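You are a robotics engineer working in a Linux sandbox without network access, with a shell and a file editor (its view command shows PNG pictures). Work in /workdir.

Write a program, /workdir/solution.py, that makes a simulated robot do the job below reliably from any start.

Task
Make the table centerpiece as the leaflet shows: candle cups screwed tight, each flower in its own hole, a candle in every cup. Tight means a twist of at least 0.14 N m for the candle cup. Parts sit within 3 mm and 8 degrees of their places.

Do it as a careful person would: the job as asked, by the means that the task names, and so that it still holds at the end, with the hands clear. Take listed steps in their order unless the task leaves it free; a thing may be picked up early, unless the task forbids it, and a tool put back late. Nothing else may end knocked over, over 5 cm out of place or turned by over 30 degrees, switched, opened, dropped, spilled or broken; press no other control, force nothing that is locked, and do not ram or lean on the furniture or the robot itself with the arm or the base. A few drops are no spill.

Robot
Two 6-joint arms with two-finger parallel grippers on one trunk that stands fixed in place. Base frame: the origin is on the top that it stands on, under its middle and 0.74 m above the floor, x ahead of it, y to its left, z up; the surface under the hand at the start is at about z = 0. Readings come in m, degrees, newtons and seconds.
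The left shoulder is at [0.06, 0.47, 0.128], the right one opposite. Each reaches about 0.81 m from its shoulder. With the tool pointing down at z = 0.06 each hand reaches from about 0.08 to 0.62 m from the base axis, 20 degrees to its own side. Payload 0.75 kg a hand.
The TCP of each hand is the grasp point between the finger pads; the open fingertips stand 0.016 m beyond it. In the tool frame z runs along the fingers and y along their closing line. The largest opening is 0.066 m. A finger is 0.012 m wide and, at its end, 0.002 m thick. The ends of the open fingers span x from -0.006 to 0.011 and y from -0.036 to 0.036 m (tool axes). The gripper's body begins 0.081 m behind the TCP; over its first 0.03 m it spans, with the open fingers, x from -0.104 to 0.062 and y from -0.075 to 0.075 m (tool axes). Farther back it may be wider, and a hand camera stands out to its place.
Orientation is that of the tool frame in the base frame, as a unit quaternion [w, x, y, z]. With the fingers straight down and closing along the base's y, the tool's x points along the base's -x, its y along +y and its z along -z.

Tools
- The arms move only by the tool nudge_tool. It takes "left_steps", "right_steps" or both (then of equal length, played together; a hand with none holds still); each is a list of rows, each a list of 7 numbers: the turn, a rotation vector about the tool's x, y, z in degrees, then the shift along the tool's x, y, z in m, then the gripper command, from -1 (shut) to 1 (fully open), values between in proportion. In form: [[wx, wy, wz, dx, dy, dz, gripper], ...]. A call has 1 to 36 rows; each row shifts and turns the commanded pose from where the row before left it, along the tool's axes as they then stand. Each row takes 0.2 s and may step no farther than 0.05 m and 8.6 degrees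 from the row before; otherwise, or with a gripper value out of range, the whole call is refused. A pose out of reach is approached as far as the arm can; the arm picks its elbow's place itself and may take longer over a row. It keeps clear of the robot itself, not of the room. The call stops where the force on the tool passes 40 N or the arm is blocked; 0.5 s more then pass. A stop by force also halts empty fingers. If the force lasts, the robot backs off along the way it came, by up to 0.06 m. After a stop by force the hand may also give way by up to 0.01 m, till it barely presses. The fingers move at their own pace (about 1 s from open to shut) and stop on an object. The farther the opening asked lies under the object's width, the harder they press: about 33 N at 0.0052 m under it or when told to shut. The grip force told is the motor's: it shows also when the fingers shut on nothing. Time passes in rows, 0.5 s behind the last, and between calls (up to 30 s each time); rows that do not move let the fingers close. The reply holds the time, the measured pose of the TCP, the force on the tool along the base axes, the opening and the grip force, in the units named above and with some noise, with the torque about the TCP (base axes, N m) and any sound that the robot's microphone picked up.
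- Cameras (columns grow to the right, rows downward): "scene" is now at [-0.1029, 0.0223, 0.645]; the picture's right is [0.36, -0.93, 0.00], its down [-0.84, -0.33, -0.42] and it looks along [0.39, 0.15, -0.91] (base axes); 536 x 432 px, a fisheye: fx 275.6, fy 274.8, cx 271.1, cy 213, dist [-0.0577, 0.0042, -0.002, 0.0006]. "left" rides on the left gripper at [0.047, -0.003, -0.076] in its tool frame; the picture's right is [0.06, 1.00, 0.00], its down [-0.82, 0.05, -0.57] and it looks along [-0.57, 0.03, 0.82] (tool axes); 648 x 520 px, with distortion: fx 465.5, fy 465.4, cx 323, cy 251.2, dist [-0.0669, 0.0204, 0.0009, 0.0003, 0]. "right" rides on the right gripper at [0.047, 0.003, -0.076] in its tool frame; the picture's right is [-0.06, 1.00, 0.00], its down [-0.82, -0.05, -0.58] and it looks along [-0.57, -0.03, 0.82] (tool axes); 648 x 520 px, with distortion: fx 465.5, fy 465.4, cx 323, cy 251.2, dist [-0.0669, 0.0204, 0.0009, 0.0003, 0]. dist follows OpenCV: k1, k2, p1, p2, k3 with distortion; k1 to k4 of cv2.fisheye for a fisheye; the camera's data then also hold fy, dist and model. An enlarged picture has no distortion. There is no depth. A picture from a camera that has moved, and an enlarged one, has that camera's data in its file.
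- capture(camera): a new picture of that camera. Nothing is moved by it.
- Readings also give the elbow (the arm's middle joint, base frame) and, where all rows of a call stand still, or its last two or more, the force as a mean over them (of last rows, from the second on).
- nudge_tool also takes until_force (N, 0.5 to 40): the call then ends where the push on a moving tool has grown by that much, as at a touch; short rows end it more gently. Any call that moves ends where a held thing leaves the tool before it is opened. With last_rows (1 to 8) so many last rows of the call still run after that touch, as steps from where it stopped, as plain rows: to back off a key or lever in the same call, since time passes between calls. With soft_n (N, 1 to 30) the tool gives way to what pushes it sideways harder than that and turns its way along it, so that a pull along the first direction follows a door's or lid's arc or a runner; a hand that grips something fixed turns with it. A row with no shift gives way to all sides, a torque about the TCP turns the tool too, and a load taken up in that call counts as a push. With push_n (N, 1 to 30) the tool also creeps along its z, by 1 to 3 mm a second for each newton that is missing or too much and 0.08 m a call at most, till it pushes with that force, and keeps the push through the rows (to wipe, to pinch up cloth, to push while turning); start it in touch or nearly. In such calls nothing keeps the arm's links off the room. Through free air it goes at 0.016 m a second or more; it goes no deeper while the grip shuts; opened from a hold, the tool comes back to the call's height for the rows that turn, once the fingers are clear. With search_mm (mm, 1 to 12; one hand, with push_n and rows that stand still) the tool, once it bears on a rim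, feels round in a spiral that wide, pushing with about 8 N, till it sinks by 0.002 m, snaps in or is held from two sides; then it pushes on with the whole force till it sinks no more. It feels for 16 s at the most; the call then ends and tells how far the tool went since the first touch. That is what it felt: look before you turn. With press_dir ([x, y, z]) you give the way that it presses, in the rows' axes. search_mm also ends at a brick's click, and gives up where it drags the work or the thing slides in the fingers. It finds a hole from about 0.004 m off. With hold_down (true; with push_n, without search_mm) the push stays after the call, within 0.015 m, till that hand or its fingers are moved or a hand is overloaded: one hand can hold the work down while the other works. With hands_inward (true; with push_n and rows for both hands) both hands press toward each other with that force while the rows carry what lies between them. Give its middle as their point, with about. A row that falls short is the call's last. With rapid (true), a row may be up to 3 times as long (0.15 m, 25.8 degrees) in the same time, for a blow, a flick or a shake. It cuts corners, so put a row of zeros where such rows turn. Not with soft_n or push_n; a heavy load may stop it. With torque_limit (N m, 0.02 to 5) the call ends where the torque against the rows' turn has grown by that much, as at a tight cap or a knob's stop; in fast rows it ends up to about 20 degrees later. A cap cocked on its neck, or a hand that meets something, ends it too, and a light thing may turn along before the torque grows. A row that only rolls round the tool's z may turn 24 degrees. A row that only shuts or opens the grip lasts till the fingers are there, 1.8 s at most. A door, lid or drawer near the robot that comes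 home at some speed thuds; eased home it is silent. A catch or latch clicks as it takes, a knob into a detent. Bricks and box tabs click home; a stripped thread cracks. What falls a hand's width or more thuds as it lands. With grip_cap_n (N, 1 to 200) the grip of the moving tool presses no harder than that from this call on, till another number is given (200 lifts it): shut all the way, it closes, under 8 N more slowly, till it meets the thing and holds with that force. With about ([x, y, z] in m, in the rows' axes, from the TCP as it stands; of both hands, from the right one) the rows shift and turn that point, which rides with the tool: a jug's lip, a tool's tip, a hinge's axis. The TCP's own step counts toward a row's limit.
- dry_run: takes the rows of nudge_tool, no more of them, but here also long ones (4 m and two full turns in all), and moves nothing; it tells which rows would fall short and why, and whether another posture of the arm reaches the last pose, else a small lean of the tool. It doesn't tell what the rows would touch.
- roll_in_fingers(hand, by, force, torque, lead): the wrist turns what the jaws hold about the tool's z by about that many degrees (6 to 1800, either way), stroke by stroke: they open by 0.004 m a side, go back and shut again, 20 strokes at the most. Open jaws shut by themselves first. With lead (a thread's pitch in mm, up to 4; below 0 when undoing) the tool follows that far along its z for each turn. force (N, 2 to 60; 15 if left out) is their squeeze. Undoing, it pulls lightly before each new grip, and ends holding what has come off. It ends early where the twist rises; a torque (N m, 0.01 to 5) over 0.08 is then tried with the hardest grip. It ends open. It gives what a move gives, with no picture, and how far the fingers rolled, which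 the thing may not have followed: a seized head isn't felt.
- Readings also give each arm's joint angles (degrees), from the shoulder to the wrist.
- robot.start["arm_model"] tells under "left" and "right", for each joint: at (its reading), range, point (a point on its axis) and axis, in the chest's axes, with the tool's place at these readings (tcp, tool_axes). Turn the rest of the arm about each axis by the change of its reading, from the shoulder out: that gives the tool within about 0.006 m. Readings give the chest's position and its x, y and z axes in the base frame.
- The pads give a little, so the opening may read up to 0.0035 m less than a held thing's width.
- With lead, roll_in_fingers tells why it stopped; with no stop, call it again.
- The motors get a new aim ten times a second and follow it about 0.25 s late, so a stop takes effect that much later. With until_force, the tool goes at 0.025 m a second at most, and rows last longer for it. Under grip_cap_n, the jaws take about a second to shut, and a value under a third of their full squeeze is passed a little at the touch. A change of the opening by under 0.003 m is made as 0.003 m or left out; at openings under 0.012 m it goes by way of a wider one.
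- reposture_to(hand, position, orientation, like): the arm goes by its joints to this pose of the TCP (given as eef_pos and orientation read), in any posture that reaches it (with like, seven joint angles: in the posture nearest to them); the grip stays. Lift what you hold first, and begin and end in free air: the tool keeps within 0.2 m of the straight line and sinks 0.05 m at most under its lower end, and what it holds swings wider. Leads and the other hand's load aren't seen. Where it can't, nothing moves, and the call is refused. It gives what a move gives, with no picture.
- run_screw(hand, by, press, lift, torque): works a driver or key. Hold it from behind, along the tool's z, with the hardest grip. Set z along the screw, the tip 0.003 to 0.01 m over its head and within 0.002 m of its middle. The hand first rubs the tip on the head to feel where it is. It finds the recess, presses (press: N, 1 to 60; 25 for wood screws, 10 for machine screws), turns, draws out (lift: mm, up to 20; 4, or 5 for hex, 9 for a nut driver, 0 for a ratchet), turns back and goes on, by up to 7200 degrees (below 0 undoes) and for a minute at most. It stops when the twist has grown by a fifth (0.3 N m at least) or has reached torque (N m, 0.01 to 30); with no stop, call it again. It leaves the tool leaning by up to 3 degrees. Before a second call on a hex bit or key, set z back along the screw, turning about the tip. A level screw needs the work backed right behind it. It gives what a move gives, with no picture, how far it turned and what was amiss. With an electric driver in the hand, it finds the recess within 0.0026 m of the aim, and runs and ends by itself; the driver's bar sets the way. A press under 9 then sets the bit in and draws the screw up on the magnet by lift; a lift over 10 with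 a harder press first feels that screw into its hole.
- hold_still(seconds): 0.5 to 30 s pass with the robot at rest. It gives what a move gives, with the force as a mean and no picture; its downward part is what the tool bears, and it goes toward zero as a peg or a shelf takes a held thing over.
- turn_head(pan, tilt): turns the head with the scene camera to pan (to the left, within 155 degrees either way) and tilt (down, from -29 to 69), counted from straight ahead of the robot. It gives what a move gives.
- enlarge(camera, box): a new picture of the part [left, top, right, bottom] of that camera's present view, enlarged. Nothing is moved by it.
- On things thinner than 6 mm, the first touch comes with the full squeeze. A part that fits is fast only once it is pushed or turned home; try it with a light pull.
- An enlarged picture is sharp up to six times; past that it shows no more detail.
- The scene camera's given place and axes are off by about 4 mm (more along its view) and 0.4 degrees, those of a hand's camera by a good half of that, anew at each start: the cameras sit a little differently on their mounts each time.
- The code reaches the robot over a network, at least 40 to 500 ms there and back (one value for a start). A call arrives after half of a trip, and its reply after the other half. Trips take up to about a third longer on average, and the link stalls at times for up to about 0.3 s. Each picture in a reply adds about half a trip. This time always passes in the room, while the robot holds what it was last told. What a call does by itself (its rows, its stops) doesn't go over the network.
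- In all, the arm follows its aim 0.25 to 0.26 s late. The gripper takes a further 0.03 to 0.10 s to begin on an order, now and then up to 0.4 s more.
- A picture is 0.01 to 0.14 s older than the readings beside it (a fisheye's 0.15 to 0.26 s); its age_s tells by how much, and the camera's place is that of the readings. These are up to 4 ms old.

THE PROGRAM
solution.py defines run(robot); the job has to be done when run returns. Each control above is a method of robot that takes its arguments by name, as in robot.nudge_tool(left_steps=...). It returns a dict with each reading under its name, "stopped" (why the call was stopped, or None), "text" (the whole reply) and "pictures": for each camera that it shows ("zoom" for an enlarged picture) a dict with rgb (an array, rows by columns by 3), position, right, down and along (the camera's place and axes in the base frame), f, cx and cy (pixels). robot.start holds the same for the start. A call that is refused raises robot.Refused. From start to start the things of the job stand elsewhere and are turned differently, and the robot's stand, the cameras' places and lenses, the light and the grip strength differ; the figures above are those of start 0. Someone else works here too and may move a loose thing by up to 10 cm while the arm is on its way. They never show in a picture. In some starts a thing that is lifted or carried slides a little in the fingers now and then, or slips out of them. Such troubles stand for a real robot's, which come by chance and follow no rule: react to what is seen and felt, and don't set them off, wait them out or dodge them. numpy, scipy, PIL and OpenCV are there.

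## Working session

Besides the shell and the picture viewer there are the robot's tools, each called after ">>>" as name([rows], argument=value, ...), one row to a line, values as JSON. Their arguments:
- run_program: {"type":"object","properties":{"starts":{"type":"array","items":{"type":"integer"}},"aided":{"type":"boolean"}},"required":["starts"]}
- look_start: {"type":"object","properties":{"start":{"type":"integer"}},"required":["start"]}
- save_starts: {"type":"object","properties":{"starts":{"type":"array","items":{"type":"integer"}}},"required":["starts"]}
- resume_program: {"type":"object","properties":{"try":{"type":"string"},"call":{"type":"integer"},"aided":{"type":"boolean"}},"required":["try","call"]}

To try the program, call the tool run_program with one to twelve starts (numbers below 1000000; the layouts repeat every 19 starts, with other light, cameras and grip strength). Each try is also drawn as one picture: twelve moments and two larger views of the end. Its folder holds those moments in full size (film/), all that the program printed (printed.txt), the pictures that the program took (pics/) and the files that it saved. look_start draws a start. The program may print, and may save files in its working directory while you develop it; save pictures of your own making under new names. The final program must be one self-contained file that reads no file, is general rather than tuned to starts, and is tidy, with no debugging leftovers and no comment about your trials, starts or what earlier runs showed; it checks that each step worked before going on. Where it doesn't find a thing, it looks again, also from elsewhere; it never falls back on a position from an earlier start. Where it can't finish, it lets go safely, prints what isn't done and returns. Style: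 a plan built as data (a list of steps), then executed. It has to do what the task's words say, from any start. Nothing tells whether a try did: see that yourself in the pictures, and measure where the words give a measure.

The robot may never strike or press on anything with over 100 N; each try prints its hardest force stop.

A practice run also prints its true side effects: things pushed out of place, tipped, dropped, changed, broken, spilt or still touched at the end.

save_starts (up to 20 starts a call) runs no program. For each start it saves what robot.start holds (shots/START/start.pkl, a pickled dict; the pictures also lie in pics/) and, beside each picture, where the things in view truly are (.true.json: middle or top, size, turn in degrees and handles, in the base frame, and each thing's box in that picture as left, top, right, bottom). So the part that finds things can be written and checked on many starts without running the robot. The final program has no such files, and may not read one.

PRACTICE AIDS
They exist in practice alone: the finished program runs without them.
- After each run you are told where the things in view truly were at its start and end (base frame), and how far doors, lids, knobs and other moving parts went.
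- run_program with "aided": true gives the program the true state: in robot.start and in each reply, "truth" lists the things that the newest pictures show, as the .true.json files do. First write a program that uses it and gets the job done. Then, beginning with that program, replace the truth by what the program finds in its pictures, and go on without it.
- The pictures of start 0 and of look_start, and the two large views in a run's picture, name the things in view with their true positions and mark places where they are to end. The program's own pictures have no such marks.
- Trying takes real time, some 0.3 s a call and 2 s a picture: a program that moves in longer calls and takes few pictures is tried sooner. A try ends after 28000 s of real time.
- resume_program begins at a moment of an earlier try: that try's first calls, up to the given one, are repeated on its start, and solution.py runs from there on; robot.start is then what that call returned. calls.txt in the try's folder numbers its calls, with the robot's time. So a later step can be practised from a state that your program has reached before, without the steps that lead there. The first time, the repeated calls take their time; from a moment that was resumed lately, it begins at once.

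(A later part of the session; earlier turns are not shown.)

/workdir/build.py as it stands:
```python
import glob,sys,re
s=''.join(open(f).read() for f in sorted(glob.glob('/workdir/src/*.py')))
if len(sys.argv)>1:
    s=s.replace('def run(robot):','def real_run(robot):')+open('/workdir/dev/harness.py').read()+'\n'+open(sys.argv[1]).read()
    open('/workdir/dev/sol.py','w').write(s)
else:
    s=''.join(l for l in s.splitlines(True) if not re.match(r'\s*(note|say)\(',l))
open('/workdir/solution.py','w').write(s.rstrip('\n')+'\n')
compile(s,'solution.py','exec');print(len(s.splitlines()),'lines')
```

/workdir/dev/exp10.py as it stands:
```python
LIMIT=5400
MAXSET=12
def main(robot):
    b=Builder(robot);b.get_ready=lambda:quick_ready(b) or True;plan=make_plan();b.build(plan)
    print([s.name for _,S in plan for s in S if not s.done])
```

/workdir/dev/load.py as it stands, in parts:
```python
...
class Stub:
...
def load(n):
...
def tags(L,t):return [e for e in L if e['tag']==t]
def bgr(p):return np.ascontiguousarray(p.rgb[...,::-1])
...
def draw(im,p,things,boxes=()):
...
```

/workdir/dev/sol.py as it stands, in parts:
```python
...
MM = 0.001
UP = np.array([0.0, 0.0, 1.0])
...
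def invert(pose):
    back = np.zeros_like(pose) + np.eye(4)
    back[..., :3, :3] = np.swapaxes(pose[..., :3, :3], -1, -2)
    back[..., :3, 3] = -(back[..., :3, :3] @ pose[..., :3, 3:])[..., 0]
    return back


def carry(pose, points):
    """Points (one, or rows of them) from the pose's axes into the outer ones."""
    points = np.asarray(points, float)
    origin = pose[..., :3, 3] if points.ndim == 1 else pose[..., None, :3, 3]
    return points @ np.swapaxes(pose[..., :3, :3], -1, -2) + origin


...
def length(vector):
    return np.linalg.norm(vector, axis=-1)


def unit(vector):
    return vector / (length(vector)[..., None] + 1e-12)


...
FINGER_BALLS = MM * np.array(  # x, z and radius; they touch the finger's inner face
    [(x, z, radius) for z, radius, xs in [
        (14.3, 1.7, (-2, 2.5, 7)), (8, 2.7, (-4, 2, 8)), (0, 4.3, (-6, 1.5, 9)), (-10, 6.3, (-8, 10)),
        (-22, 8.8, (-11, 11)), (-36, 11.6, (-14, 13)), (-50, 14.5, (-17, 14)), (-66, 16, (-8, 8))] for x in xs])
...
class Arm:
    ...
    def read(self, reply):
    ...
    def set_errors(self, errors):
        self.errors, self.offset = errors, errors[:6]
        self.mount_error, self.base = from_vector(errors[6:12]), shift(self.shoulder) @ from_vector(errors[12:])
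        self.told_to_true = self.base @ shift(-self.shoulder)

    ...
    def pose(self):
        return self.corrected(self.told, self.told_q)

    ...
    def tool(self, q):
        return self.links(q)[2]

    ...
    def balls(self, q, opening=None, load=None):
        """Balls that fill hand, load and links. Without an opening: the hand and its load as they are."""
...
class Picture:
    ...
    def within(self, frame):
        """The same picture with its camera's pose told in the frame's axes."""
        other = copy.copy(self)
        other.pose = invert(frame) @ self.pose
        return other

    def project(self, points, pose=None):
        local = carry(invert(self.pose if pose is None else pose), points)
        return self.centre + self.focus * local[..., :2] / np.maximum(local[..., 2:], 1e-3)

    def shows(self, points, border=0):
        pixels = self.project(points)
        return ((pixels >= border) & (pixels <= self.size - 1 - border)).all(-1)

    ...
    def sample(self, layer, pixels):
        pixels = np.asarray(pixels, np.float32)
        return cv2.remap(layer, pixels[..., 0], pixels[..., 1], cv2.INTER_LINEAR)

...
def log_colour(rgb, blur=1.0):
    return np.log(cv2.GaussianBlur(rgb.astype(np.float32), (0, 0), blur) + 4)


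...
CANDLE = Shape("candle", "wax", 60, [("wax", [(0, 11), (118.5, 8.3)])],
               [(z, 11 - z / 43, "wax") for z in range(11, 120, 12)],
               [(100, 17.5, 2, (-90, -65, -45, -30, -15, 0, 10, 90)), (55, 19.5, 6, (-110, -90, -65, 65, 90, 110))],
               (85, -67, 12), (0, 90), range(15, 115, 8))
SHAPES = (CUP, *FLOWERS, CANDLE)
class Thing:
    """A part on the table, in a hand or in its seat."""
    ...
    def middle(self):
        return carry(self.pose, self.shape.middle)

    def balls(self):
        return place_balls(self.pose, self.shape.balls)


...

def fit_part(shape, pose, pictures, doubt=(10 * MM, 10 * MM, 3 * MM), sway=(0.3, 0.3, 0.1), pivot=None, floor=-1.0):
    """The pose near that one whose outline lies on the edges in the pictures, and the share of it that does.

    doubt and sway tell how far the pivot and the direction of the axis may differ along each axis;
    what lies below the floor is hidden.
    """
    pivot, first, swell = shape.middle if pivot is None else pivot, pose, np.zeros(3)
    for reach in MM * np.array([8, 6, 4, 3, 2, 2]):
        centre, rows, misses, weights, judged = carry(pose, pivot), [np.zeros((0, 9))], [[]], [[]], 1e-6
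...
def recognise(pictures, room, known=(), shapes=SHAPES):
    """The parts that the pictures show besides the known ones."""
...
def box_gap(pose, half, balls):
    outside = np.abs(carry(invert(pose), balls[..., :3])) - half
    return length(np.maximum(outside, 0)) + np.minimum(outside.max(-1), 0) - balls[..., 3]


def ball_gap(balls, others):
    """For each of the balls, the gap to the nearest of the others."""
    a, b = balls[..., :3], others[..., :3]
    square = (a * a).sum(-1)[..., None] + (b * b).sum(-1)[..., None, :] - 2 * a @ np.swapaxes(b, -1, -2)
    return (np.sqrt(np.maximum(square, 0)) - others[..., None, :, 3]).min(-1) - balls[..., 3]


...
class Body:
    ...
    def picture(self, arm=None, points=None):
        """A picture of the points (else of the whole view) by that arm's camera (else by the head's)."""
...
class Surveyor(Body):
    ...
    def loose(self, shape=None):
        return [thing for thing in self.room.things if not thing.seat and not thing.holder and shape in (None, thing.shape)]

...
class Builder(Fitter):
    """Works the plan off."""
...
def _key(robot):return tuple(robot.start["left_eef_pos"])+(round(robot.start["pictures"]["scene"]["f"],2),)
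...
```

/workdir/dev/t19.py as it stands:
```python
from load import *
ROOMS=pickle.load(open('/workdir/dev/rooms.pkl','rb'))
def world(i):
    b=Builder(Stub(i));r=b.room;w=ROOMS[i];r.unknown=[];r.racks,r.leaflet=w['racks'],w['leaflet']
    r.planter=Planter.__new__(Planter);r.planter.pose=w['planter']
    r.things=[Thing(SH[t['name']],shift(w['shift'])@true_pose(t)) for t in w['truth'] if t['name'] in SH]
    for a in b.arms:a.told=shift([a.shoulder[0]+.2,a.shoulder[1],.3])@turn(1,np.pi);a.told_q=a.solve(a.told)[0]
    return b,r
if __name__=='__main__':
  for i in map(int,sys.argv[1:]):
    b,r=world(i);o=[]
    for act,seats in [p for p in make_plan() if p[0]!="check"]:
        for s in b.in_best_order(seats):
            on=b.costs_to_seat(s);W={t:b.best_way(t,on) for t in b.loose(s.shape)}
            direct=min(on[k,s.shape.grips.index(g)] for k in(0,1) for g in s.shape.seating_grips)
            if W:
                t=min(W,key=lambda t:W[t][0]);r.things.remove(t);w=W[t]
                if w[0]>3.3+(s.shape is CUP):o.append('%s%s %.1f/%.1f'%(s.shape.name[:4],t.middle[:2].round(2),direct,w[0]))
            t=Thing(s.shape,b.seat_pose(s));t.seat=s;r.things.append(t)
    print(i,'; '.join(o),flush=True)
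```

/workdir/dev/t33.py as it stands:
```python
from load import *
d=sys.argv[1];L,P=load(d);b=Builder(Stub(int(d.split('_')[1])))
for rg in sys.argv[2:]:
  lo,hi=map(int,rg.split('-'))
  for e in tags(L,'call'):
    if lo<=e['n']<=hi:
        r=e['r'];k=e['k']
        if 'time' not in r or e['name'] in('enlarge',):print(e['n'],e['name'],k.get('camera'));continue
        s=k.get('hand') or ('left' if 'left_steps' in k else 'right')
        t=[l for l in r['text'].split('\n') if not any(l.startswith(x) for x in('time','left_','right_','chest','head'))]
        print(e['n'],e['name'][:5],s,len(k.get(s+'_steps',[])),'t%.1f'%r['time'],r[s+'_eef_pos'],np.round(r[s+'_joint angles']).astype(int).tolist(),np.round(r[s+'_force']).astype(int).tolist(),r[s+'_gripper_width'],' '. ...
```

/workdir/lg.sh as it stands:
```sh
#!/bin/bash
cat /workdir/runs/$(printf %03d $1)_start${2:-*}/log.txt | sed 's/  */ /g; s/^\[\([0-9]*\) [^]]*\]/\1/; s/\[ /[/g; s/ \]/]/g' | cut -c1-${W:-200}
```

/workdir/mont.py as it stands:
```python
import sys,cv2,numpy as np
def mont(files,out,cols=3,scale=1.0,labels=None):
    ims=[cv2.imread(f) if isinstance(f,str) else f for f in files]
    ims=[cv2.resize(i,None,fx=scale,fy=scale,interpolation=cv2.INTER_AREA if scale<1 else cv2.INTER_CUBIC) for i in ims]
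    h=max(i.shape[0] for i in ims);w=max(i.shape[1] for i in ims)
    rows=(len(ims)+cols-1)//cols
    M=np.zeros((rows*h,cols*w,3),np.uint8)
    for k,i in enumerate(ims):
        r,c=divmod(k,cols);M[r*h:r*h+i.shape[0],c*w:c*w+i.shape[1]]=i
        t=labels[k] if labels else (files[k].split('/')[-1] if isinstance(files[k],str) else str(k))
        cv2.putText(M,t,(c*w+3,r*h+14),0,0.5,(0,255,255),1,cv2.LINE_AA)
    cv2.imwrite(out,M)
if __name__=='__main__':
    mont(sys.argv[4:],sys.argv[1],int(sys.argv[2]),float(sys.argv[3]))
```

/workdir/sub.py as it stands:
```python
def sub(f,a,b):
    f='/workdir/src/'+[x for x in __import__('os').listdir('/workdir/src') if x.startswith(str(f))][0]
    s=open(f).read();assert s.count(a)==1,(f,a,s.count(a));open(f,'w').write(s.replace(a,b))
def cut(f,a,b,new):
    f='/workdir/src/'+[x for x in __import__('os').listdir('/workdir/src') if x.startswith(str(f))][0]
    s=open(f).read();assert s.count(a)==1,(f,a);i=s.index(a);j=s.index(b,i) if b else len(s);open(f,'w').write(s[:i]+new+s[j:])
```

>>> run_program(starts=[2], aided=true)

```text
start 2: the program ran to its end; ended at 29 s after 84 calls; force stops 0; side effects: none; picture: runs/036_start2/film.png
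truly, at the start (base frame, m): moss planter middle [0.36, -0.03, 0.028], turned -90.0 degrees; rose pick middle [0.227, 0.1, 0.013], turned 157.0 degrees; marigold pick middle [0.203, -0.169, 0.019], turned 41.0 degrees; hydrangea pick middle [0.222, -0.029, 0.02], turned 38.0 degrees; marigold pick middle [0.483, -0.101, 0.019], turned -73.0 degrees; rose pick middle [0.544, -0.253, 0.013], turned 158.0 degrees; rose pick middle [0.066, 0.167, 0.013], turned 16.0 degrees; hydrangea pick middle [0.386, -0.501, 0.02], turned -116.0 degrees; marigold pick middle [0.309, 0.455, 0.019], turned -30.0 degrees; hydrangea pick middle [0.179, -0.28, 0.02], turned -21.0 degrees; rose pick middle [0.198, -0.488, 0.013], turned 10.0 degrees; taper candle middle [0.49, 0.359, 0.071], turned -100.0 degrees; taper candle middle [0.48, 0.3, 0.071], turned -100.0 degrees; taper candle middle [0.47, 0.24, 0.071], turned -100.0 degrees; candle cup middle [0.41, -0.252, 0.02], turned -90.0 degrees; candle cup middle [0.525, -0.354, 0.02], turned 30.0 degrees
truly, at the end (base frame, m): moss planter middle [0.36, -0.03, 0.028], turned -90.0 degrees; rose pick middle [0.227, 0.1, 0.013], turned 157.0 degrees; marigold pick middle [0.203, -0.169, 0.019], turned 41.0 degrees; hydrangea pick middle [0.222, -0.029, 0.02], turned 38.0 degrees; marigold pick middle [0.483, -0.101, 0.019], turned -73.0 degrees; rose pick middle [0.544, -0.253, 0.013], turned 158.0 degrees; rose pick middle [0.066, 0.167, 0.013], turned 16.0 degrees; hydrangea pick middle [0.386, -0.501, 0.02], turned -116.0 degrees; marigold pick middle [0.309, 0.455, 0.019], turned -30.0 degrees; hydrangea pick middle [0.179, -0.28, 0.02], turned -21.0 degrees; rose pick middle [0.198, -0.488, 0.013], turned 10.0 degrees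; taper candle middle [0.49, 0.359, 0.071], turned -100.0 degrees; taper candle middle [0.48, 0.3, 0.071], turned -100.0 degrees; taper candle middle [0.47, 0.24, 0.071], turned -100.0 degrees; candle cup middle [0.41, -0.252, 0.02], turned -90.0 degrees; candle cup middle [0.525, -0.354, 0.02], turned 30.0 degrees
```

```bash
cd /workdir; W=170 ./lg.sh 36 2 | head -30
```

```text
14 bow None -3.163265306122449
18 [0.199 -0.507 0.018] [0.093 -0.943 0.319]
18 err [-0.773 -0.249 -0.052 2.715 0.726 -0.578] [-0.946 -6.577 0.079]
18 17
20 0.3 0.058 -45 0.055 z [-0.06 0.44 -0.9] ytilt 0.02 gap -14 [-48, -48]
22 1.3 0.058 -45 0.046 z [-0.06 0.44 -0.9] ytilt 0.02 gap -10 [-48, -48]
24 1.5 0.058 70 0.055 z [-0.26 0.01 -0.96] ytilt -0.26 gap -10 [-40, -40]
26 1.6 0.058 -70 0.055 z [-0.26 0.01 -0.96] ytilt 0.26 gap -10 [-36, -36]
28 1.6 0.058 -90 0.055 z [-0.25 -0.33 -0.91] ytilt 0.26 gap -16 [-36, -36]
30 2.1 0.058 70 0.046 z [-0.26 0.01 -0.96] ytilt -0.26 gap -6 [-40, -40]
32 2.1 0.058 -70 0.046 z [-0.26 0.01 -0.96] ytilt 0.26 gap -7 [-36, -36]
34 2.2 0.058 -90 0.046 z [-0.25 -0.33 -0.91] ytilt 0.26 gap -12 [-36, -36]
36 2.8 0.058 70 0.046 z [-0.02 0.02 -1.] ytilt -0.02 gap -20 [-56, -56]
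38 2.8 0.058 90 0.046 z [-0.25 -0.33 -0.91] ytilt -0.26 gap -11 [-40, -40]
40 3.0 0.058 -45 0.046 z [-0.24 0.43 -0.87] ytilt 0.26 gap 0 [-32, -32]
42 3.2 0.058 110 0.046 z [-0.2 -0.63 -0.75] ytilt -0.26 gap -15 [-48, -48]
44 3.3 0.025 -90 0.02 z [-0.25 -0.33 -0.91] ytilt 0.26 gap 1 [-40, -40]
46 3.5 0.058 -70 0.046 z [-0.02 0.02 -1.] ytilt 0.02 gap -20 [-56, -56]
48 4.3 0.025 90 0.029 z [0.01 -0.32 -0.95] ytilt -0.02 gap -19 [-56, -56]
50 4.7 0.058 70 0.055 z [-0.02 0.02 -1.] ytilt -0.02 gap -20 [-56, -56]
52 5.3 0.025 90 0.02 z [0.01 -0.32 -0.95] ytilt -0.02 gap -17 [-56, -56]
60 lean 0 [0. 0. -1.] [(135, True), (135, True), (170, True), (170, True), (195, False), (195, False), (170, True), (170, True)]
68 lean 15 [-0.25 0.07 -0.97] [(115, True), (115, True), (155, True), (155, True), (195, False), (195, False), (155, True), (155, True)]
76 lean 30 [-0.48 0.13 -0.87] [(105, True), (105, True), (140, True), (140, True), (195, False), (195, False), (140, True), (140, True)]
84 lean 45 [-0.68 0.18 -0.71] [(100, True), (100, True), (135, True), (135, True), (195, False), (195, False), (135, True), (135, True)]
84 end
```

```bash
cd /workdir/dev; W=0 python3 t33.py 33_5 944-955 1349-1349; W=300 python3 t33.py 33_5 1349-1349 | cut -c100-; cat > t39.py <<'E'
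from load import *
d=sys.argv[1];L,P=load(d);ims=[]
W=int(os.environ.get('W',420))
for rg in sys.argv[2:]:
    lo,hi=map(int,rg.split('-'));ks=[k for k in P if lo<=k<=hi];print(ks,[P[k].cam for k in ks])
    for k in ks:
        p=P[k];im=bgr(p).copy()
        for e in tags(L,'fit'):
            if k in e['pics']:draw(im,p,[Thing([s for s in SHAPES if s.name==e['shape']][0],e['pose'])])
        ims.append(cv2.resize(im,(W,int(W*.8)),interpolation=cv2.INTER_AREA))
mont(ims,'/workdir/v/a.png',4)
E
python3 t39.py 33_5 938-943 1080-1085 1103-1107
```

```text
944 nudge left 1 t1583.8 [0.3429, 0.2283, 0.1911] [52, 12, 0, 86, -23, 99, -73] [-2, 3, -1] 0.0032 
945 nudge left 13 t1587.1 [0.3615, 0.3214, 0.0951] [24, 8, 0, 107, 4, 76, -159] [5, -2, -1] 0.0032 
946 nudge left 5 t1588.8 [0.3651, 0.3217, 0.0628] [24, 11, 0, 109, 4, 70, -160] [1, -1, 3] 0.0032 
947 repos left 0 t1589.7 [0.3658, 0.3223, 0.0614] [24, 12, 0, 109, 4, 70, -160] [-1, 0, 2] 0.0032 
948 nudge left 6 t1591.7 [0.3658, 0.32, 0.0453] [24, 12, 0, 111, 4, 66, -159] [1, 0, 24] 0.0036 
949 nudge left 1 t1592.6 [0.3658, 0.32, 0.0449] [24, 12, 0, 111, 4, 65, -159] [-1, 0, 36] 0.0034 
950 repos left 0 t1594.0 [0.3642, 0.3212, 0.046] [24, 12, 0, 112, 4, 66, -160] [2, -1, 8] 0.0032 
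951 repos left 0 t1594.9 [0.3644, 0.3211, 0.0465] [24, 12, 0, 111, 4, 66, -160] [-2, 0, -1] 0.0032 
952 repos left 0 t1595.8 [0.3649, 0.3209, 0.0455] [24, 12, 0, 111, 4, 66, -160] [-4, 2, 17] 0.0032 
953 repos left 0 t1596.8 [0.3646, 0.3201, 0.0453] [24, 12, 0, 111, 4, 66, -160] [-4, 2, 28] 0.0032 
954 repos left 0 t1598.1 [0.3655, 0.3197, 0.0462] [24, 13, 0, 111, 4, 66, -160] [1, -1, 7] 0.0032 
955 hold_ right 0 t1599.8 [0.268, -0.4651, 0.2991] [-1, -29, 0, 103, 3, 102, 41] [1, 0, -1] 0.0659 
1349 nudge left 13 t2257.8 [0.3216, 0.0114, 0.1818] [48, 11, 0, 103, 66, 38, 74] [2, -3, 0] 0.0128 
left joints allow a turn about the tool's z of: [250.0, -100.0] stops so far: 7, the hardest at 48 N stopped in row 11 (left hand): the force on the tool passed its limit at 45 N (the readings are from after the stop) (hand on the other arm); the commanded pose is now the measured one
[938, 941, 943] ['scene', 'left', 'left']
[1080, 1083, 1085] ['scene', 'left', 'left']
[1105, 1107] ['left', 'left']
```

View /workdir/v/a.png

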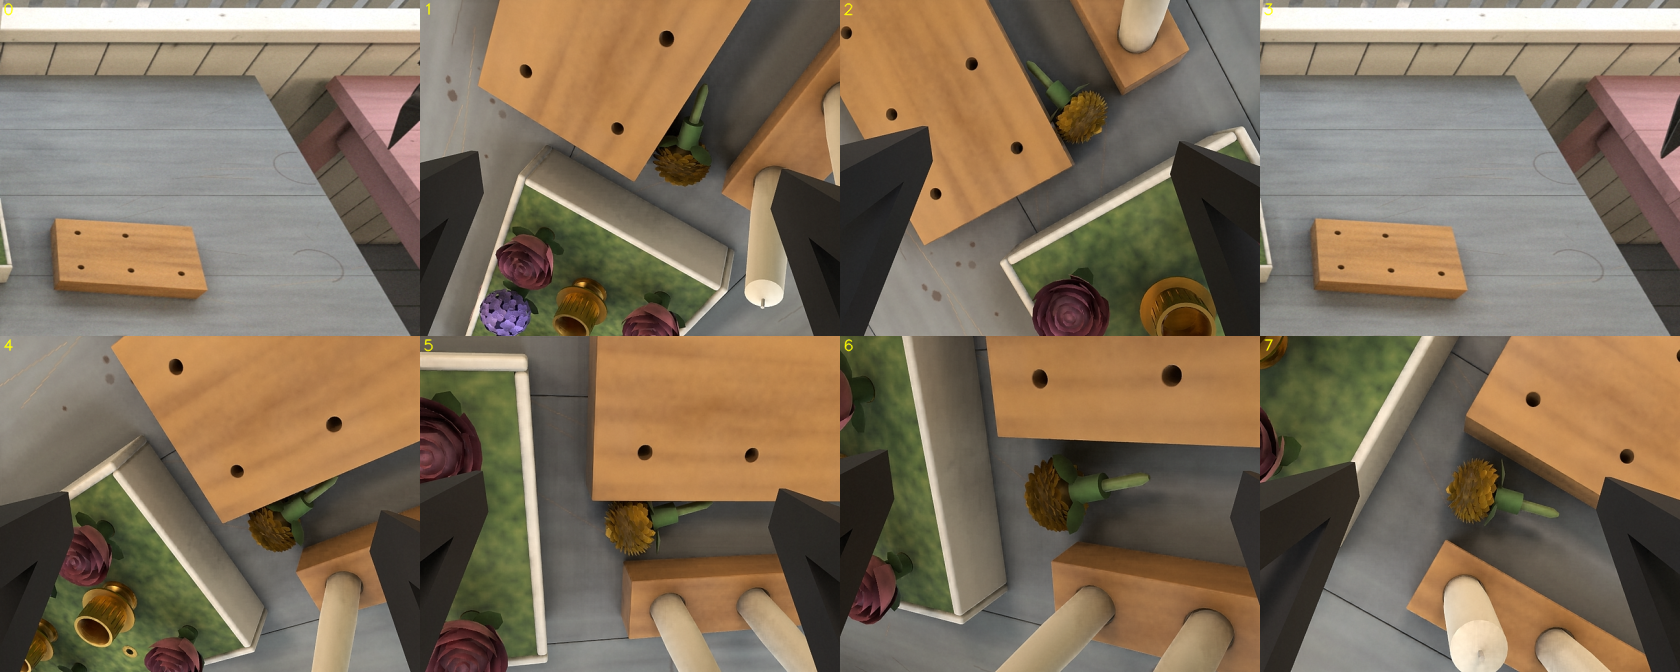

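```bash
cd /workdir/dev; cat > t40.py <<'E'
from t19 import *
L,P=load('33_5');b,r=world(5)
c=pickle.load(open('/workdir/dev/cal/%s.pkl'%'_'.join(map(str,_k(b))),'rb')) if 0 else None
names=np.array(['finger']*(2*len(FINGER_BALLS))+['rail']*6+['cam','cam2','motor','br1','br2','wr1','wr2']+['fore%d'%i for i in range(6)]+['up%d'%i for i in range(3)])
import sol
c=pickle.load(open('/workdir/dev/cal/%s.pkl'%'_'.join(map(str,sol._key(b.robot))),'rb'))
for a,(e,_) in zip(b.arms,c['arms']):a.set_errors(e)
def at(n):
    e=[e for e in tags(L,'call') if e['n']==n][0]
    for a in b.arms:a.read(e['r'])
at(949);a=b.arms[0];print(a.pose.round(3))
B=a.balls(a.q)
for t in b.loose(CANDLE):
    top=carry(t.pose,UP*.1185);print(top,'in tool',(carry(invert(a.pose),top)*1e3).round(),ball_gap(B,t.balls()).min())
print([(x[0][:3,3],box_gap(*x,B).min()) for x in r.racks])
S=[P[k] for k in range(933,939) if k in P];r.things=[];T=recognise(S,r);print([(t.middle.round(3),round(t.quality,2),round(t.pose[2,2],2)) for t in T if t.shape is CANDLE])
T=recognise([P[941],P[943]],r);print([(t.middle.round(3),round(t.quality,2),round(t.pose[2,2],2)) for t in T if t.shape is CANDLE])
for n in(1347,1348,1349):
  try:
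    at(n);B=[a.balls(a.q) for a in b.arms];g=ball_gap(B[0],B[1]);h=ball_gap(B[1],B[0]);print(n,names[g.argmin()],names[h.argmin()],g.min(),[a.pose[:3,3] for a in b.arms])
  except KeyError:pass
E
python3 t40.py;  cd ..; W=170 ./lg.sh 33 5 | awk '$1>1330 && $1<1353'; cd dev; W=0 python3 t33.py 33_5 1340-1349
```

```text
[[ 0.983 -0.016 -0.185  0.362]
 [-0.017 -1.    -0.002  0.318]
 [-0.185  0.005 -0.983  0.044]
 [ 0.     0.     0.     1.   ]]
[0.402  0.4044 0.127 ] in tool [ 23. -87. -89.] 0.004722430139099412
[0.402  0.3444 0.127 ] in tool [ 24. -27. -89.] -0.003439333219333776
[0.403  0.2844 0.127 ] in tool [ 26.  33. -89.] -0.0012965301902934587
[(array([0.2738, 0.3258, 0.    ]), np.float64(0.019397398688161097)), (array([ 0.2831, -0.3028,  0.    ]), np.float64(0.46154530978841024)), (array([0.4035, 0.3435, 0.    ]), np.float64(0.010524464087196903))]
[(array([0.407, 0.284, 0.069]), np.float64(0.93), np.float64(1.0)), (array([0.409, 0.405, 0.068]), np.float64(0.92), np.float64(1.0)), (array([0.408, 0.345, 0.068]), np.float64(0.9), np.float64(1.0))]
[(array([0.407, 0.284, 0.069]), np.float64(0.85), np.float64(1.0)), (array([0.404, 0.346, 0.068]), np.float64(0.92), np.float64(1.0))]
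1349 finger finger 0.0027278921963291586 [array([0.3173, 0.0104, 0.1802]), array([0.2589, 0.0189, 0.2241])]
1332 measure right 2 q 0.6 True moved [0.9 -1.8 3.4] ang 105 w 0.0344 TRUTH d[-5.7 -2.8 -1.] tilt 162/161.9
1338 measure right 2 q 0.63 True moved [-0.4 0.4 -1.5] ang 106 w 0.0344 TRUTH d[-5.4 -2.6 -0.5] tilt 120/121.1
1343 shut left marigold 0.025 140 w 0.013 off [0.307 -0.648 -0.138]
1345 REFUSED reposture_to it found no way there; nothing moved
1348 measure left 2 q 0.48 True moved [-0.6 -0.4 -1.] ang 139 w 0.0128 TRUTH d[-4.6 -3.3 -2.] tilt 120/121.3
1349 STOPPED row 11 (left hand): the force on the tool passed its limit at 45 N (the readings are from after the stop) (hand on the other arm)
1349 SETBACK stopped in row 11 (left hand): the force on the tool passed its limit at 45 N (the readings are from after the stop) (hand on the other arm); the commanded p
1352 put down marigold [0.132 0.02 0.019] tilt 90
1340 repos left 0 t2243.7 [0.2427, 0.1137, 0.1802] [39, -5, 0, 127, 78, 55, -6] [-1, 2, 2] 0.0286 
1341 repos left 0 t2244.6 [0.2416, 0.113, 0.1798] [40, -4, 0, 127, 78, 55, -6] [-4, 2, -1] 0.0286 
1342 nudge left 6 t2246.5 [0.2359, 0.09, 0.1669] [44, -1, 0, 126, 81, 51, -7] [-3, 3, 2] 0.0286 
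1343 nudge left 1 t2248.9 [0.2364, 0.0895, 0.1664] [44, -1, 0, 126, 81, 51, -8] [-1, 4, -1] 0.013 
1344 nudge right 1 t2250.0 [0.2439, 0.0723, 0.1576] [71, 26, 0, 71, -1, 57, 142] [1, 1, 1] 0.0344 
1345 nudge right 1 t2251.1 [0.2439, 0.0723, 0.1576] [71, 26, 0, 71, -1, 57, 142] [2, 4, 2] 0.0445 
1346 nudge right 10 t2254.0 [0.2334, 0.0498, 0.2119] [72, 20, 0, 70, -1, 64, 142] [0, 0, -4] 0.0445 
1347 enlarge left
1348 enlarge right
1349 nudge left 13 t2257.8 [0.3216, 0.0114, 0.1818] [48, 11, 0, 103, 66, 38, 74] [2, -3, 0] 0.0128 
```

```bash
cd /workdir; for s in 4 13; do W=150 ./lg.sh 33 $s | awk '/put in candle/{f=1} f' | grep -v "planter moved\|hover\|shut" | head -24; echo; done
```

```text
981 ===== put in candle cup 1
992 pick candle [0.408 0.188 0.068] tilt 0 q 0.79 left 0.1 0 cost 3.13 open 0.0335 TRUTH d[-0.6 -0. -0.2] tilt 0/0.0
1003 measure left 1 q 0.78 False moved [-2.6 -0.5 12.3] ang -9 w 0.0175 TRUTH d[-4.3 -54.4 40.6] tilt 0/8.8
1008 measure left 2 q 0.09 True moved [-3.6 -0.9 -0.5] ang -10 w 0.0175 TRUTH d[-2.8 -8. -10.9] tilt 62/71.7
1008 SETBACK the candle is not seen well in the fingers
1014 measure left 2 q 0.44 True moved [0.6 0.7 0.5] ang -3 w 0.0175 TRUTH d[1.8 -12.1 -5.3] tilt 76/78.2
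1023 measure right 2 q 0.29 True moved [0.3 -2.5 1.] ang -108 w 0.0194 TRUTH d[2.7 -10.3 -4.2] tilt 76/75.0
1023 SETBACK the candle is not seen well in the fingers
1025 put down candle [0.225 -0.002 0.012] tilt 90
1045 pick candle [0.237 -0.026 0.009] tilt 92 q 0.63 left 0.055 90 cost 2.34 open 0.035500000000000004 TRUTH d[0.7 -4.2 -0.9] tilt 91/91.8
1057 STOPPED row 9 (left hand): the held thing left the tool
1057 SETBACK stopped in row 9 (left hand): the held thing left the tool; the commanded pose is now the measured one
1058 LOST candle
1073 pick candle [0.406 0.308 0.069] tilt 0 q 0.88 left 0.1 10 cost 3.17 open 0.0335 TRUTH d[0.1 -0.5 0.5] tilt 0/0.2
1083 measure left 1 q 0.66 False moved [-2.1 0. 13.2] ang 2 w 0.0175 TRUTH d[-4.1 63.1 40.5] tilt 0/8.0
1088 measure left 2 q 0.54 True moved [5.4 -1.9 0.3] ang 8 w 0.0175 TRUTH d[-11.3 -5.5 -2.7] tilt 70/69.5
1100 measure right 2 q 0.12 True moved [0.3 -1.9 0.5] ang -90 w 0.0201 TRUTH d[-10.2 -6.9 -4.7] tilt 70/70.0
1100 SETBACK the candle is not seen well in the fingers
1106 measure right 2 q 0.29 True moved [16. -1.5 0.1] ang -89 w 0.0201 TRUTH d[1.3 -1.1 1.4] tilt 50/49.7
1106 SETBACK the candle is not seen well in the fingers
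1108 put down candle [0.148 0.031 0.012] tilt 90
1128 pick candle [0.407 0.248 0.069] tilt 0 q 0.84 left 0.1 0 cost 3.14 open 0.0335 TRUTH d[-0.2 -0.1 0.9] tilt 0/0.1
1143 measure left 1 q 0.5 True moved [-1.1 -0.6 -0.1] ang -1 w 0.0175 TRUTH d[-0.3 -0.2 1.2] tilt 1/0.5
1148 measure left 2 q 0.37 True moved [-1.2 -0.2 -1.3] ang -2 w 0.0171 TRUTH d[-0. 1.8 1.3] tilt 46/47.5

1049 ===== put in candle cup 1
1061 pick candle [0.508 0.171 0.069] tilt 0 q 0.85 left 0.1 10 cost 0.51 open 0.0335 TRUTH d[0.5 -3.4 0.] tilt 0/0.1
1071 measure left 1 q 0.63 False moved [-1.8 -0.7 13.2] ang 2 w 0.0172 TRUTH d[-6.7 57.9 40.4] tilt 0/7.5
1076 measure left 2 q 0.54 True moved [-0.3 0.2 0.2] ang 2 w 0.0172 TRUTH d[-4.9 -13.9 -3.9] tilt 59/51.3
1087 measure right 2 q 0.49 True moved [3.3 1.5 9.1] ang -106 w 0.0191 TRUTH d[-2.4 -6.3 -1.] tilt 59/47.3
1092 measure right 2 q 0.5 True moved [8.2 0.1 -6.8] ang -117 w 0.0189 TRUTH d[-1.6 -0.6 -0.9] tilt 69/68.0
1101 measure left 2 q 0.58 True moved [0.5 -1.6 -1.7] ang 10 w 0.0174 TRUTH d[-2.7 -0.4 -0.4] tilt 69/68.4
1105 measure left 1 q 0.64 False moved [-2.2 0.1 13.3] ang 2 w 0.0174 TRUTH d[-3.6 3. -13.8] tilt 1/7.5
1110 measure left 2 q 0.22 True moved [-6.9 3. 0.1] ang -1 w 0.0172 TRUTH d[8.3 -5.5 -6.4] tilt 57/54.7
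1110 SETBACK the candle is not seen well in the fingers
1116 measure left 2 q 0.35 True moved [5.5 -0.9 6.6] ang 10 w 0.0172 TRUTH d[5.7 -10.7 -15.8] tilt 39/37.5
1126 measure right 2 q 0.27 True moved [-1.5 -11. -7.7] ang 96 w 0.0199 TRUTH d[5.1 -12.4 -16.8] tilt 39/44.0
1126 SETBACK the candle is not seen well in the fingers
1128 put down candle [0.194 -0.181 0.012] tilt 90
1148 pick candle [0.505 0.23 0.069] tilt 0 q 0.78 left 0.1 10 cost 0.52 open 0.0335 TRUTH d[0.8 -2.8 0.7] tilt 0/0.1
1160 measure left 1 q 0.59 False moved [-1. 0. 13.3] ang 3 w 0.0172 TRUTH d[-1.3 0.1 -12.1] tilt 0/7.5
1165 measure left 2 q 0.81 True moved [2.4 1.7 1.6] ang 8 w 0.0172 TRUTH d[-7.9 -11.9 -3.2] tilt 78/75.8
1181 measure right 2 q 0.44 True moved [-0.8 0.2 -0.8] ang 92 w 0.0193 TRUTH d[-6. -9.2 -3.4] tilt 78/78.0
1186 measure right 2 q 0.51 True moved [-10.3 0.2 -0.3] ang 93 w 0.0193 TRUTH d[-0.6 -1.2 -0.7] tilt 76/75.8
1195 measure left 2 q 0.65 True moved [2.4 -1.3 -2.] ang -45 w 0.0168 TRUTH d[-0.7 0.2 -1.2] tilt 76/76.1
1200 measure left 1 q 0.77 True moved [0.3 0.8 0.2] ang -45 w 0.0168 TRUTH d[-1. -1.5 0.4] tilt 0/0.3
1209 enter [0. 0.] [-0.2 -0.4 26.1] [-1.5 -0.6 24.5] [-0.9 -0.2 21.6] [0.7 0.2 18.9] [0.8 0.4 15.1] [-1.1 3. -0.3]
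1210 down [2.1 -3. 0.2] [0.37 -2.03 8.52] 0.0168
1219 sits cup 1 2 q 0.83 [0.3 -0.5 1.7] TRUTH d[-1.8 -0.8 1.7] tilt 0/0.3
```

```bash
cd /workdir/dev; python3 t39.py 33_4 1003-1003 1007-1008 1022-1023 1099-1100 1105-1106 1143-1143 1147-1148
```

```text
[1003] ['left']
[1007, 1008] ['left', 'right']
[1022, 1023] ['right', 'left']
[1099, 1100] ['right', 'left']
[1105, 1106] ['right', 'left']
[1143] ['left']
[1147, 1148] ['left', 'right']
```

View /workdir/v/a.png

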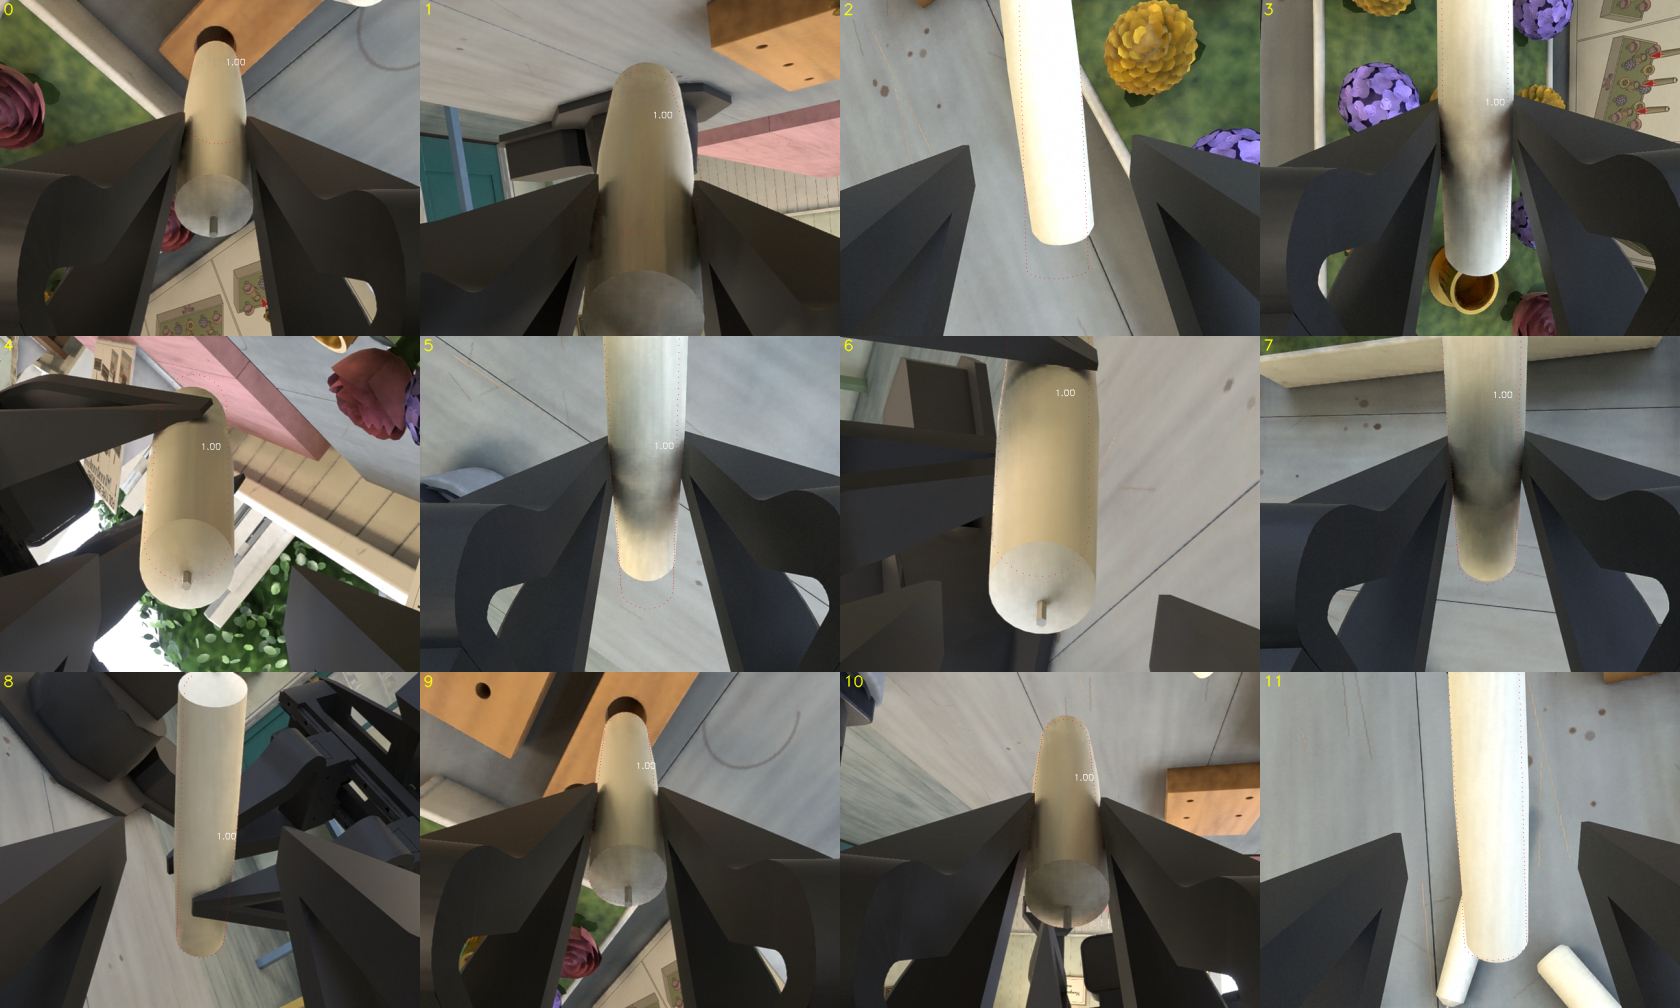

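```bash
cd /workdir; cat src/30_picture.py | sed -n 1,116p
```

```text
# ---------------------------------------------------------------- pictures

def camera_pose(data):
    pose = shift(data["position"])
    pose[:3, :3] = Rotation.from_matrix(np.array([data["right"], data["down"], data["along"]]).T).as_matrix()
    return pose


def lens_box(lens, pose, points):
    """The box in a camera's raw view that holds the points."""
    local = carry(invert(pose), points)
    off_axis = np.minimum(np.arctan2(length(local[:, :2]), local[:, 2]), 1.2)
    radius = off_axis if lens["model"] == "fisheye" else np.tan(np.minimum(off_axis, 0.9))
    radius = radius * (1 + lens["dist"][0] * radius ** 2 + lens["dist"][1] * radius ** 4)
    pixels = [lens["cx"], lens["cy"]] + lens["f"] * radius[:, None] * unit(local[:, :2])
    size = np.array(lens["rgb"].shape[1::-1])
    first = np.clip(np.floor(pixels.min(0)), 0, size - 40)
    last = np.clip(np.ceil(pixels.max(0)), first + 40, size)
    return [int(value) for value in (*first, *last)]


class Picture:
    """An enlarged picture (free of distortion) with the true pose of its camera."""

    def __init__(self, data, pose):
        self.rgb, self.pose = np.ascontiguousarray(data["rgb"]), pose
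        self.focus, self.centre = data["f"], np.array([data["cx"], data["cy"]])
        self.size = np.array(self.rgb.shape[1::-1])

    @cached_property
    def colours(self):
        return colour_maps(self.rgb)

    @property
    def origin(self):
        return self.pose[:3, 3]

    def within(self, frame):
        """The same picture with its camera's pose told in the frame's axes."""
        other = copy.copy(self)
        other.pose = invert(frame) @ self.pose
        return other

    def project(self, points, pose=None):
        local = carry(invert(self.pose if pose is None else pose), points)
        return self.centre + self.focus * local[..., :2] / np.maximum(local[..., 2:], 1e-3)

    def shows(self, points, border=0):
        pixels = self.project(points)
        return ((pixels >= border) & (pixels <= self.size - 1 - border)).all(-1)

    def rays(self, pixels):
        flat = (np.asarray(pixels, float) - self.centre) / self.focus
        return unit(np.concatenate([flat, np.ones_like(flat[..., :1])], -1) @ self.pose[:3, :3].T)

    def at_height(self, pixels, height):
        rays = self.rays(pixels)
        return self.origin + rays * (height - self.origin[2]) / np.minimum(rays[..., 2:], -0.02)

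    def scale(self, point):
        """Pixels for each metre at that point."""
        return self.focus / max((point - self.origin) @ self.pose[:3, 2], 0.02)

    def sample(self, layer, pixels):
        pixels = np.asarray(pixels, np.float32)
        return cv2.remap(layer, pixels[..., 0], pixels[..., 1], cv2.INTER_LINEAR)

    def flatten(self, plane, half_size, step, pose=None):
        """The picture as it lies on a plane; columns run along the plane's x, rows along its y."""
        x, y = np.meshgrid(*[np.arange(-half, half + step / 2, step) for half in half_size])
        points = carry(plane, np.stack([x, y, 0 * x], -1))
        blur = 0.4 * step * self.scale(plane[:3, 3])
        source = cv2.GaussianBlur(self.rgb, (0, 0), min(blur, 3)) if blur > 0.6 else self.rgb
        return self.sample(source, self.project(points, pose))


def blobs(mask, least=1):
    """The connected parts of a mask, each as its pixels (column, row), largest first."""
    _, labels, stats, _ = cv2.connectedComponentsWithStats(mask.astype(np.uint8))
    found = []
    for label in np.argsort(-stats[:, 4]):
        left, top, width, height, area = stats[label]
        if label and area >= least:
            found.append(np.argwhere(labels[top:top + height, left:left + width] == label)[:, ::-1] + [left, top])
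    return found


def morph(mask, operation, radius):
    size = 2 * max(int(round(radius)), 1) + 1
    kernel = cv2.getStructuringElement(cv2.MORPH_ELLIPSE, (size, size))
    return cv2.morphologyEx(mask.astype(np.uint8), operation, kernel) > 0


def log_colour(rgb, blur=1.0):
    return np.log(cv2.GaussianBlur(rgb.astype(np.float32), (0, 0), blur) + 4)


def colour_maps(rgb):
    """For each colour: 1 where a pixel has it, -1 where it has another, 0 where the black robot hides the view."""
    red, green, blue = np.moveaxis(log_colour(rgb), -1, 0)
    warm, cool = red - green, blue - green
    rosy, glare = warm + 0.45 * cool, red - np.log(228)
    plain = np.hypot(warm, cool) < 0.3
    shade = green - (np.percentile(green[plain][::17], 70) if plain.sum() > 100 else 4.9)
    margins = {
        "pink": [warm - 0.27, cool + 0.22, warm - cool - 0.05],
        "purple": [cool - 0.17, cool - warm, rosy - 0.12],
        "green": [-0.19 - rosy, -0.2 - cool, 0.04 - warm, -glare],
        "amber": [np.maximum(np.min([-0.4 - cool, warm - 0.06, np.maximum(0.03 - rosy, -0.85 - cool)], 0),
                             np.min([glare, -0.25 - cool, -0.05 - rosy], 0))],
        "wood": [warm - 0.15, -0.18 - cool, rosy - 0.02, cool + 0.85],
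        "wax": [0.35 * shade + 0.5 * (warm - cool) - 0.15, 0.2 - warm, cool + 0.42, rosy + 0.15, 0.4 * shade + 0.12]}
    lit = ~(plain & (shade < -0.75))
    maps = {colour: np.clip(np.min(terms, 0) / 0.05, -1, 1) * lit for colour, terms in margins.items()}
    return {**maps, "yellowness": warm / 2 - cool}
```

```bash
cd /workdir; python3 - <<'E'
from sub import *
sub(30,'''    @property
    def origin(self):''','''    @cached_property
    def tones(self):
        """Brightness and two measures of colour, scaled so that a step in any of them counts alike."""
        return log_colour(self.rgb) @ np.float32([[0, 2, 0], [1, -2, -2], [0, 0, 2]])

    @property
    def origin(self):''')
sub(50,'''def fit_part(shape''','''def find_steps(picture, pixels, normals, reach):
    """How far out from each pixel (in pixels) the nearest sharp step in brightness or colour lies, and whether there is one."""
    offsets = np.arange(-reach - 3, reach + 4)
    lines = pixels[:, None] + offsets[:, None] * normals[:, None]
    tones = sum(picture.sample(picture.tones, np.clip(lines + aside * normals[:, None, ::-1] * [1, -1], 0, picture.size - 1))
                for aside in (-3, 0, 3)) / 3
    steps = length(tones[:, 4:] - tones[:, :-4])
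    peaks = np.where((steps[:, 1:-1] > steps[:, 2:]) & (steps[:, 1:-1] >= steps[:, :-2]), steps[:, 1:-1], 0)
    best = np.argmax(np.tanh(peaks / 0.2) - 0.5 * np.abs(offsets[3:-3]) / reach - (peaks < 0.06), 1)
    return offsets[3:-3][best], peaks[np.arange(len(pixels)), best] >= 0.06


def fit_part(shape''')
E
python3 build.py dev/exp10.py; cd dev; cat > held.py <<'E'
from load import *
import sol
def body_of(d):
    b=Builder(Stub(int(d.split('_')[1])%19))
    f='%s.pkl'%'_'.join(map(str,sol._key(b.robot)))
    L,P=load(d);cal=tags(L,'calib')
    E=cal[-1]['errors'] if cal else [e for e,_ in pickle.load(open('/workdir/dev/cal/'+f,'rb'))['arms']]
    for a,e in zip(b.arms,E):a.set_errors(e)
    return b,L,P
def held_sets(d,name='candle'):
    b,L,P=body_of(d)
    for e in tags(L,'fit'):
        if e['shape']!=name or not e['pics']:continue
        p=P[e['pics'][0]]
        if p.cam=='scene':continue
        k=int(p.cam=='right');q,op=p.e['arms'][k];T=b.arms[k].tool(q);hold=invert(T)@e['pose']
        if length(invert(hold)[:2,3])<.025 and op<.045 and -.02<invert(hold)[2,3]<.14:
            S=[P[n] for n in e['pics']];yield e['pics'],T,hold,[p.within(T) for p in S]
E
cat > t41.py <<'E'
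from held import *
rows=[]
for d,ks in(('33_4',[1008,1023,1106,1148,1100]),('33_13',[1101,1195,1186,1092])):
  for pics,T,hold,S in held_sets(d):
    if pics[-1] not in ks:continue
    for p in S:
        z=np.arange(3,118,6)*MM;C=carry(hold,UP*z[:,None]);n=unit(np.cross(hold[:3,2],C-p.origin));o=[]
        for s in(1,-1):
            X=C+s*n*.010;u=p.project(X);nn=unit(p.project(X+s*n*1e-4)-u);sc=length(p.project(X+s*n*1e-4)-u)/1e-4
            off,ok=find_steps(p,u,nn,int(sc.mean()*.004));o.append(np.where(ok&p.shows(X,5),off/sc+.010,np.nan))
        rows.append((o[0]+o[1])/2*1e3)
R=np.array(rows);np.set_printoptions(precision=1)
print(z*1e3);print(np.nanmedian(R,0));print(np.nanpercentile(R,25,axis=0));print(np.nanpercentile(R,75,axis=0))
for r in R[[1,3,5,7,9,11]]:print(r)
E
python3 t41.py
```

```text
2115 lines
[  3.   9.  15.  21.  27.  33.  39.  45.  51.  57.  63.  69.  75.  81.  87.  93.  99. 105. 111. 117.]
[11.3 11.  11.  11.  11.1 11.1 11.  11.1 11.  11.  10.8 10.6 10.4 10.2 10.   9.7  9.4  9.6  9.4  9.3]
[10.9 10.6 10.9 11.  11.  10.9 10.4 10.8 10.8 10.8 10.6 10.5 10.1  9.8  9.9  9.6  9.3  9.2  9.1  9. ]
[11.7 11.3 11.4 11.3 11.5 11.3 11.2 11.2 11.2 11.1 10.9 10.9 10.6 10.5 10.3 10.   9.6  9.9 10.  10. ]
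[ nan  nan 10.9 11.  11.1 11.2 11.3 11.3 11.4 11.4 11.5 11.6  9.1  9.   nan  nan  nan  nan  nan  nan]
[ nan 11.8 10.6  8.7  9.4  9.8 10.4 11.  10.8 10.7 11.1 10.8 10.7 10.5 10.3  9.9  9.6  9.6  9.4  9.1]
[ nan  nan  nan  nan  nan 11.1 10.  11.1 10.8 11.  11.8 11.3 10.9 10.5 10.3 10.1  9.8  9.6  9.4  9.9]
[11.  10.9 11.   nan 13.1  nan  8.7 11.1 11.1 11.  10.7 10.5 10.4 10.2  9.9  9.7  9.4  9.2 10.8  8.6]
[10.9 10.9 11.7 11.  11.  11.  11.  11.1 11.  10.8 10.5 10.4 10.2  9.9  nan  nan  nan  nan  nan  nan]
[ nan  nan 10.9 11.  12.2 12.2 10.7 10.8 11.2 11.  10.8 10.6 10.4 10.   9.8  9.6  9.3  9.1  8.9  9.3]
```

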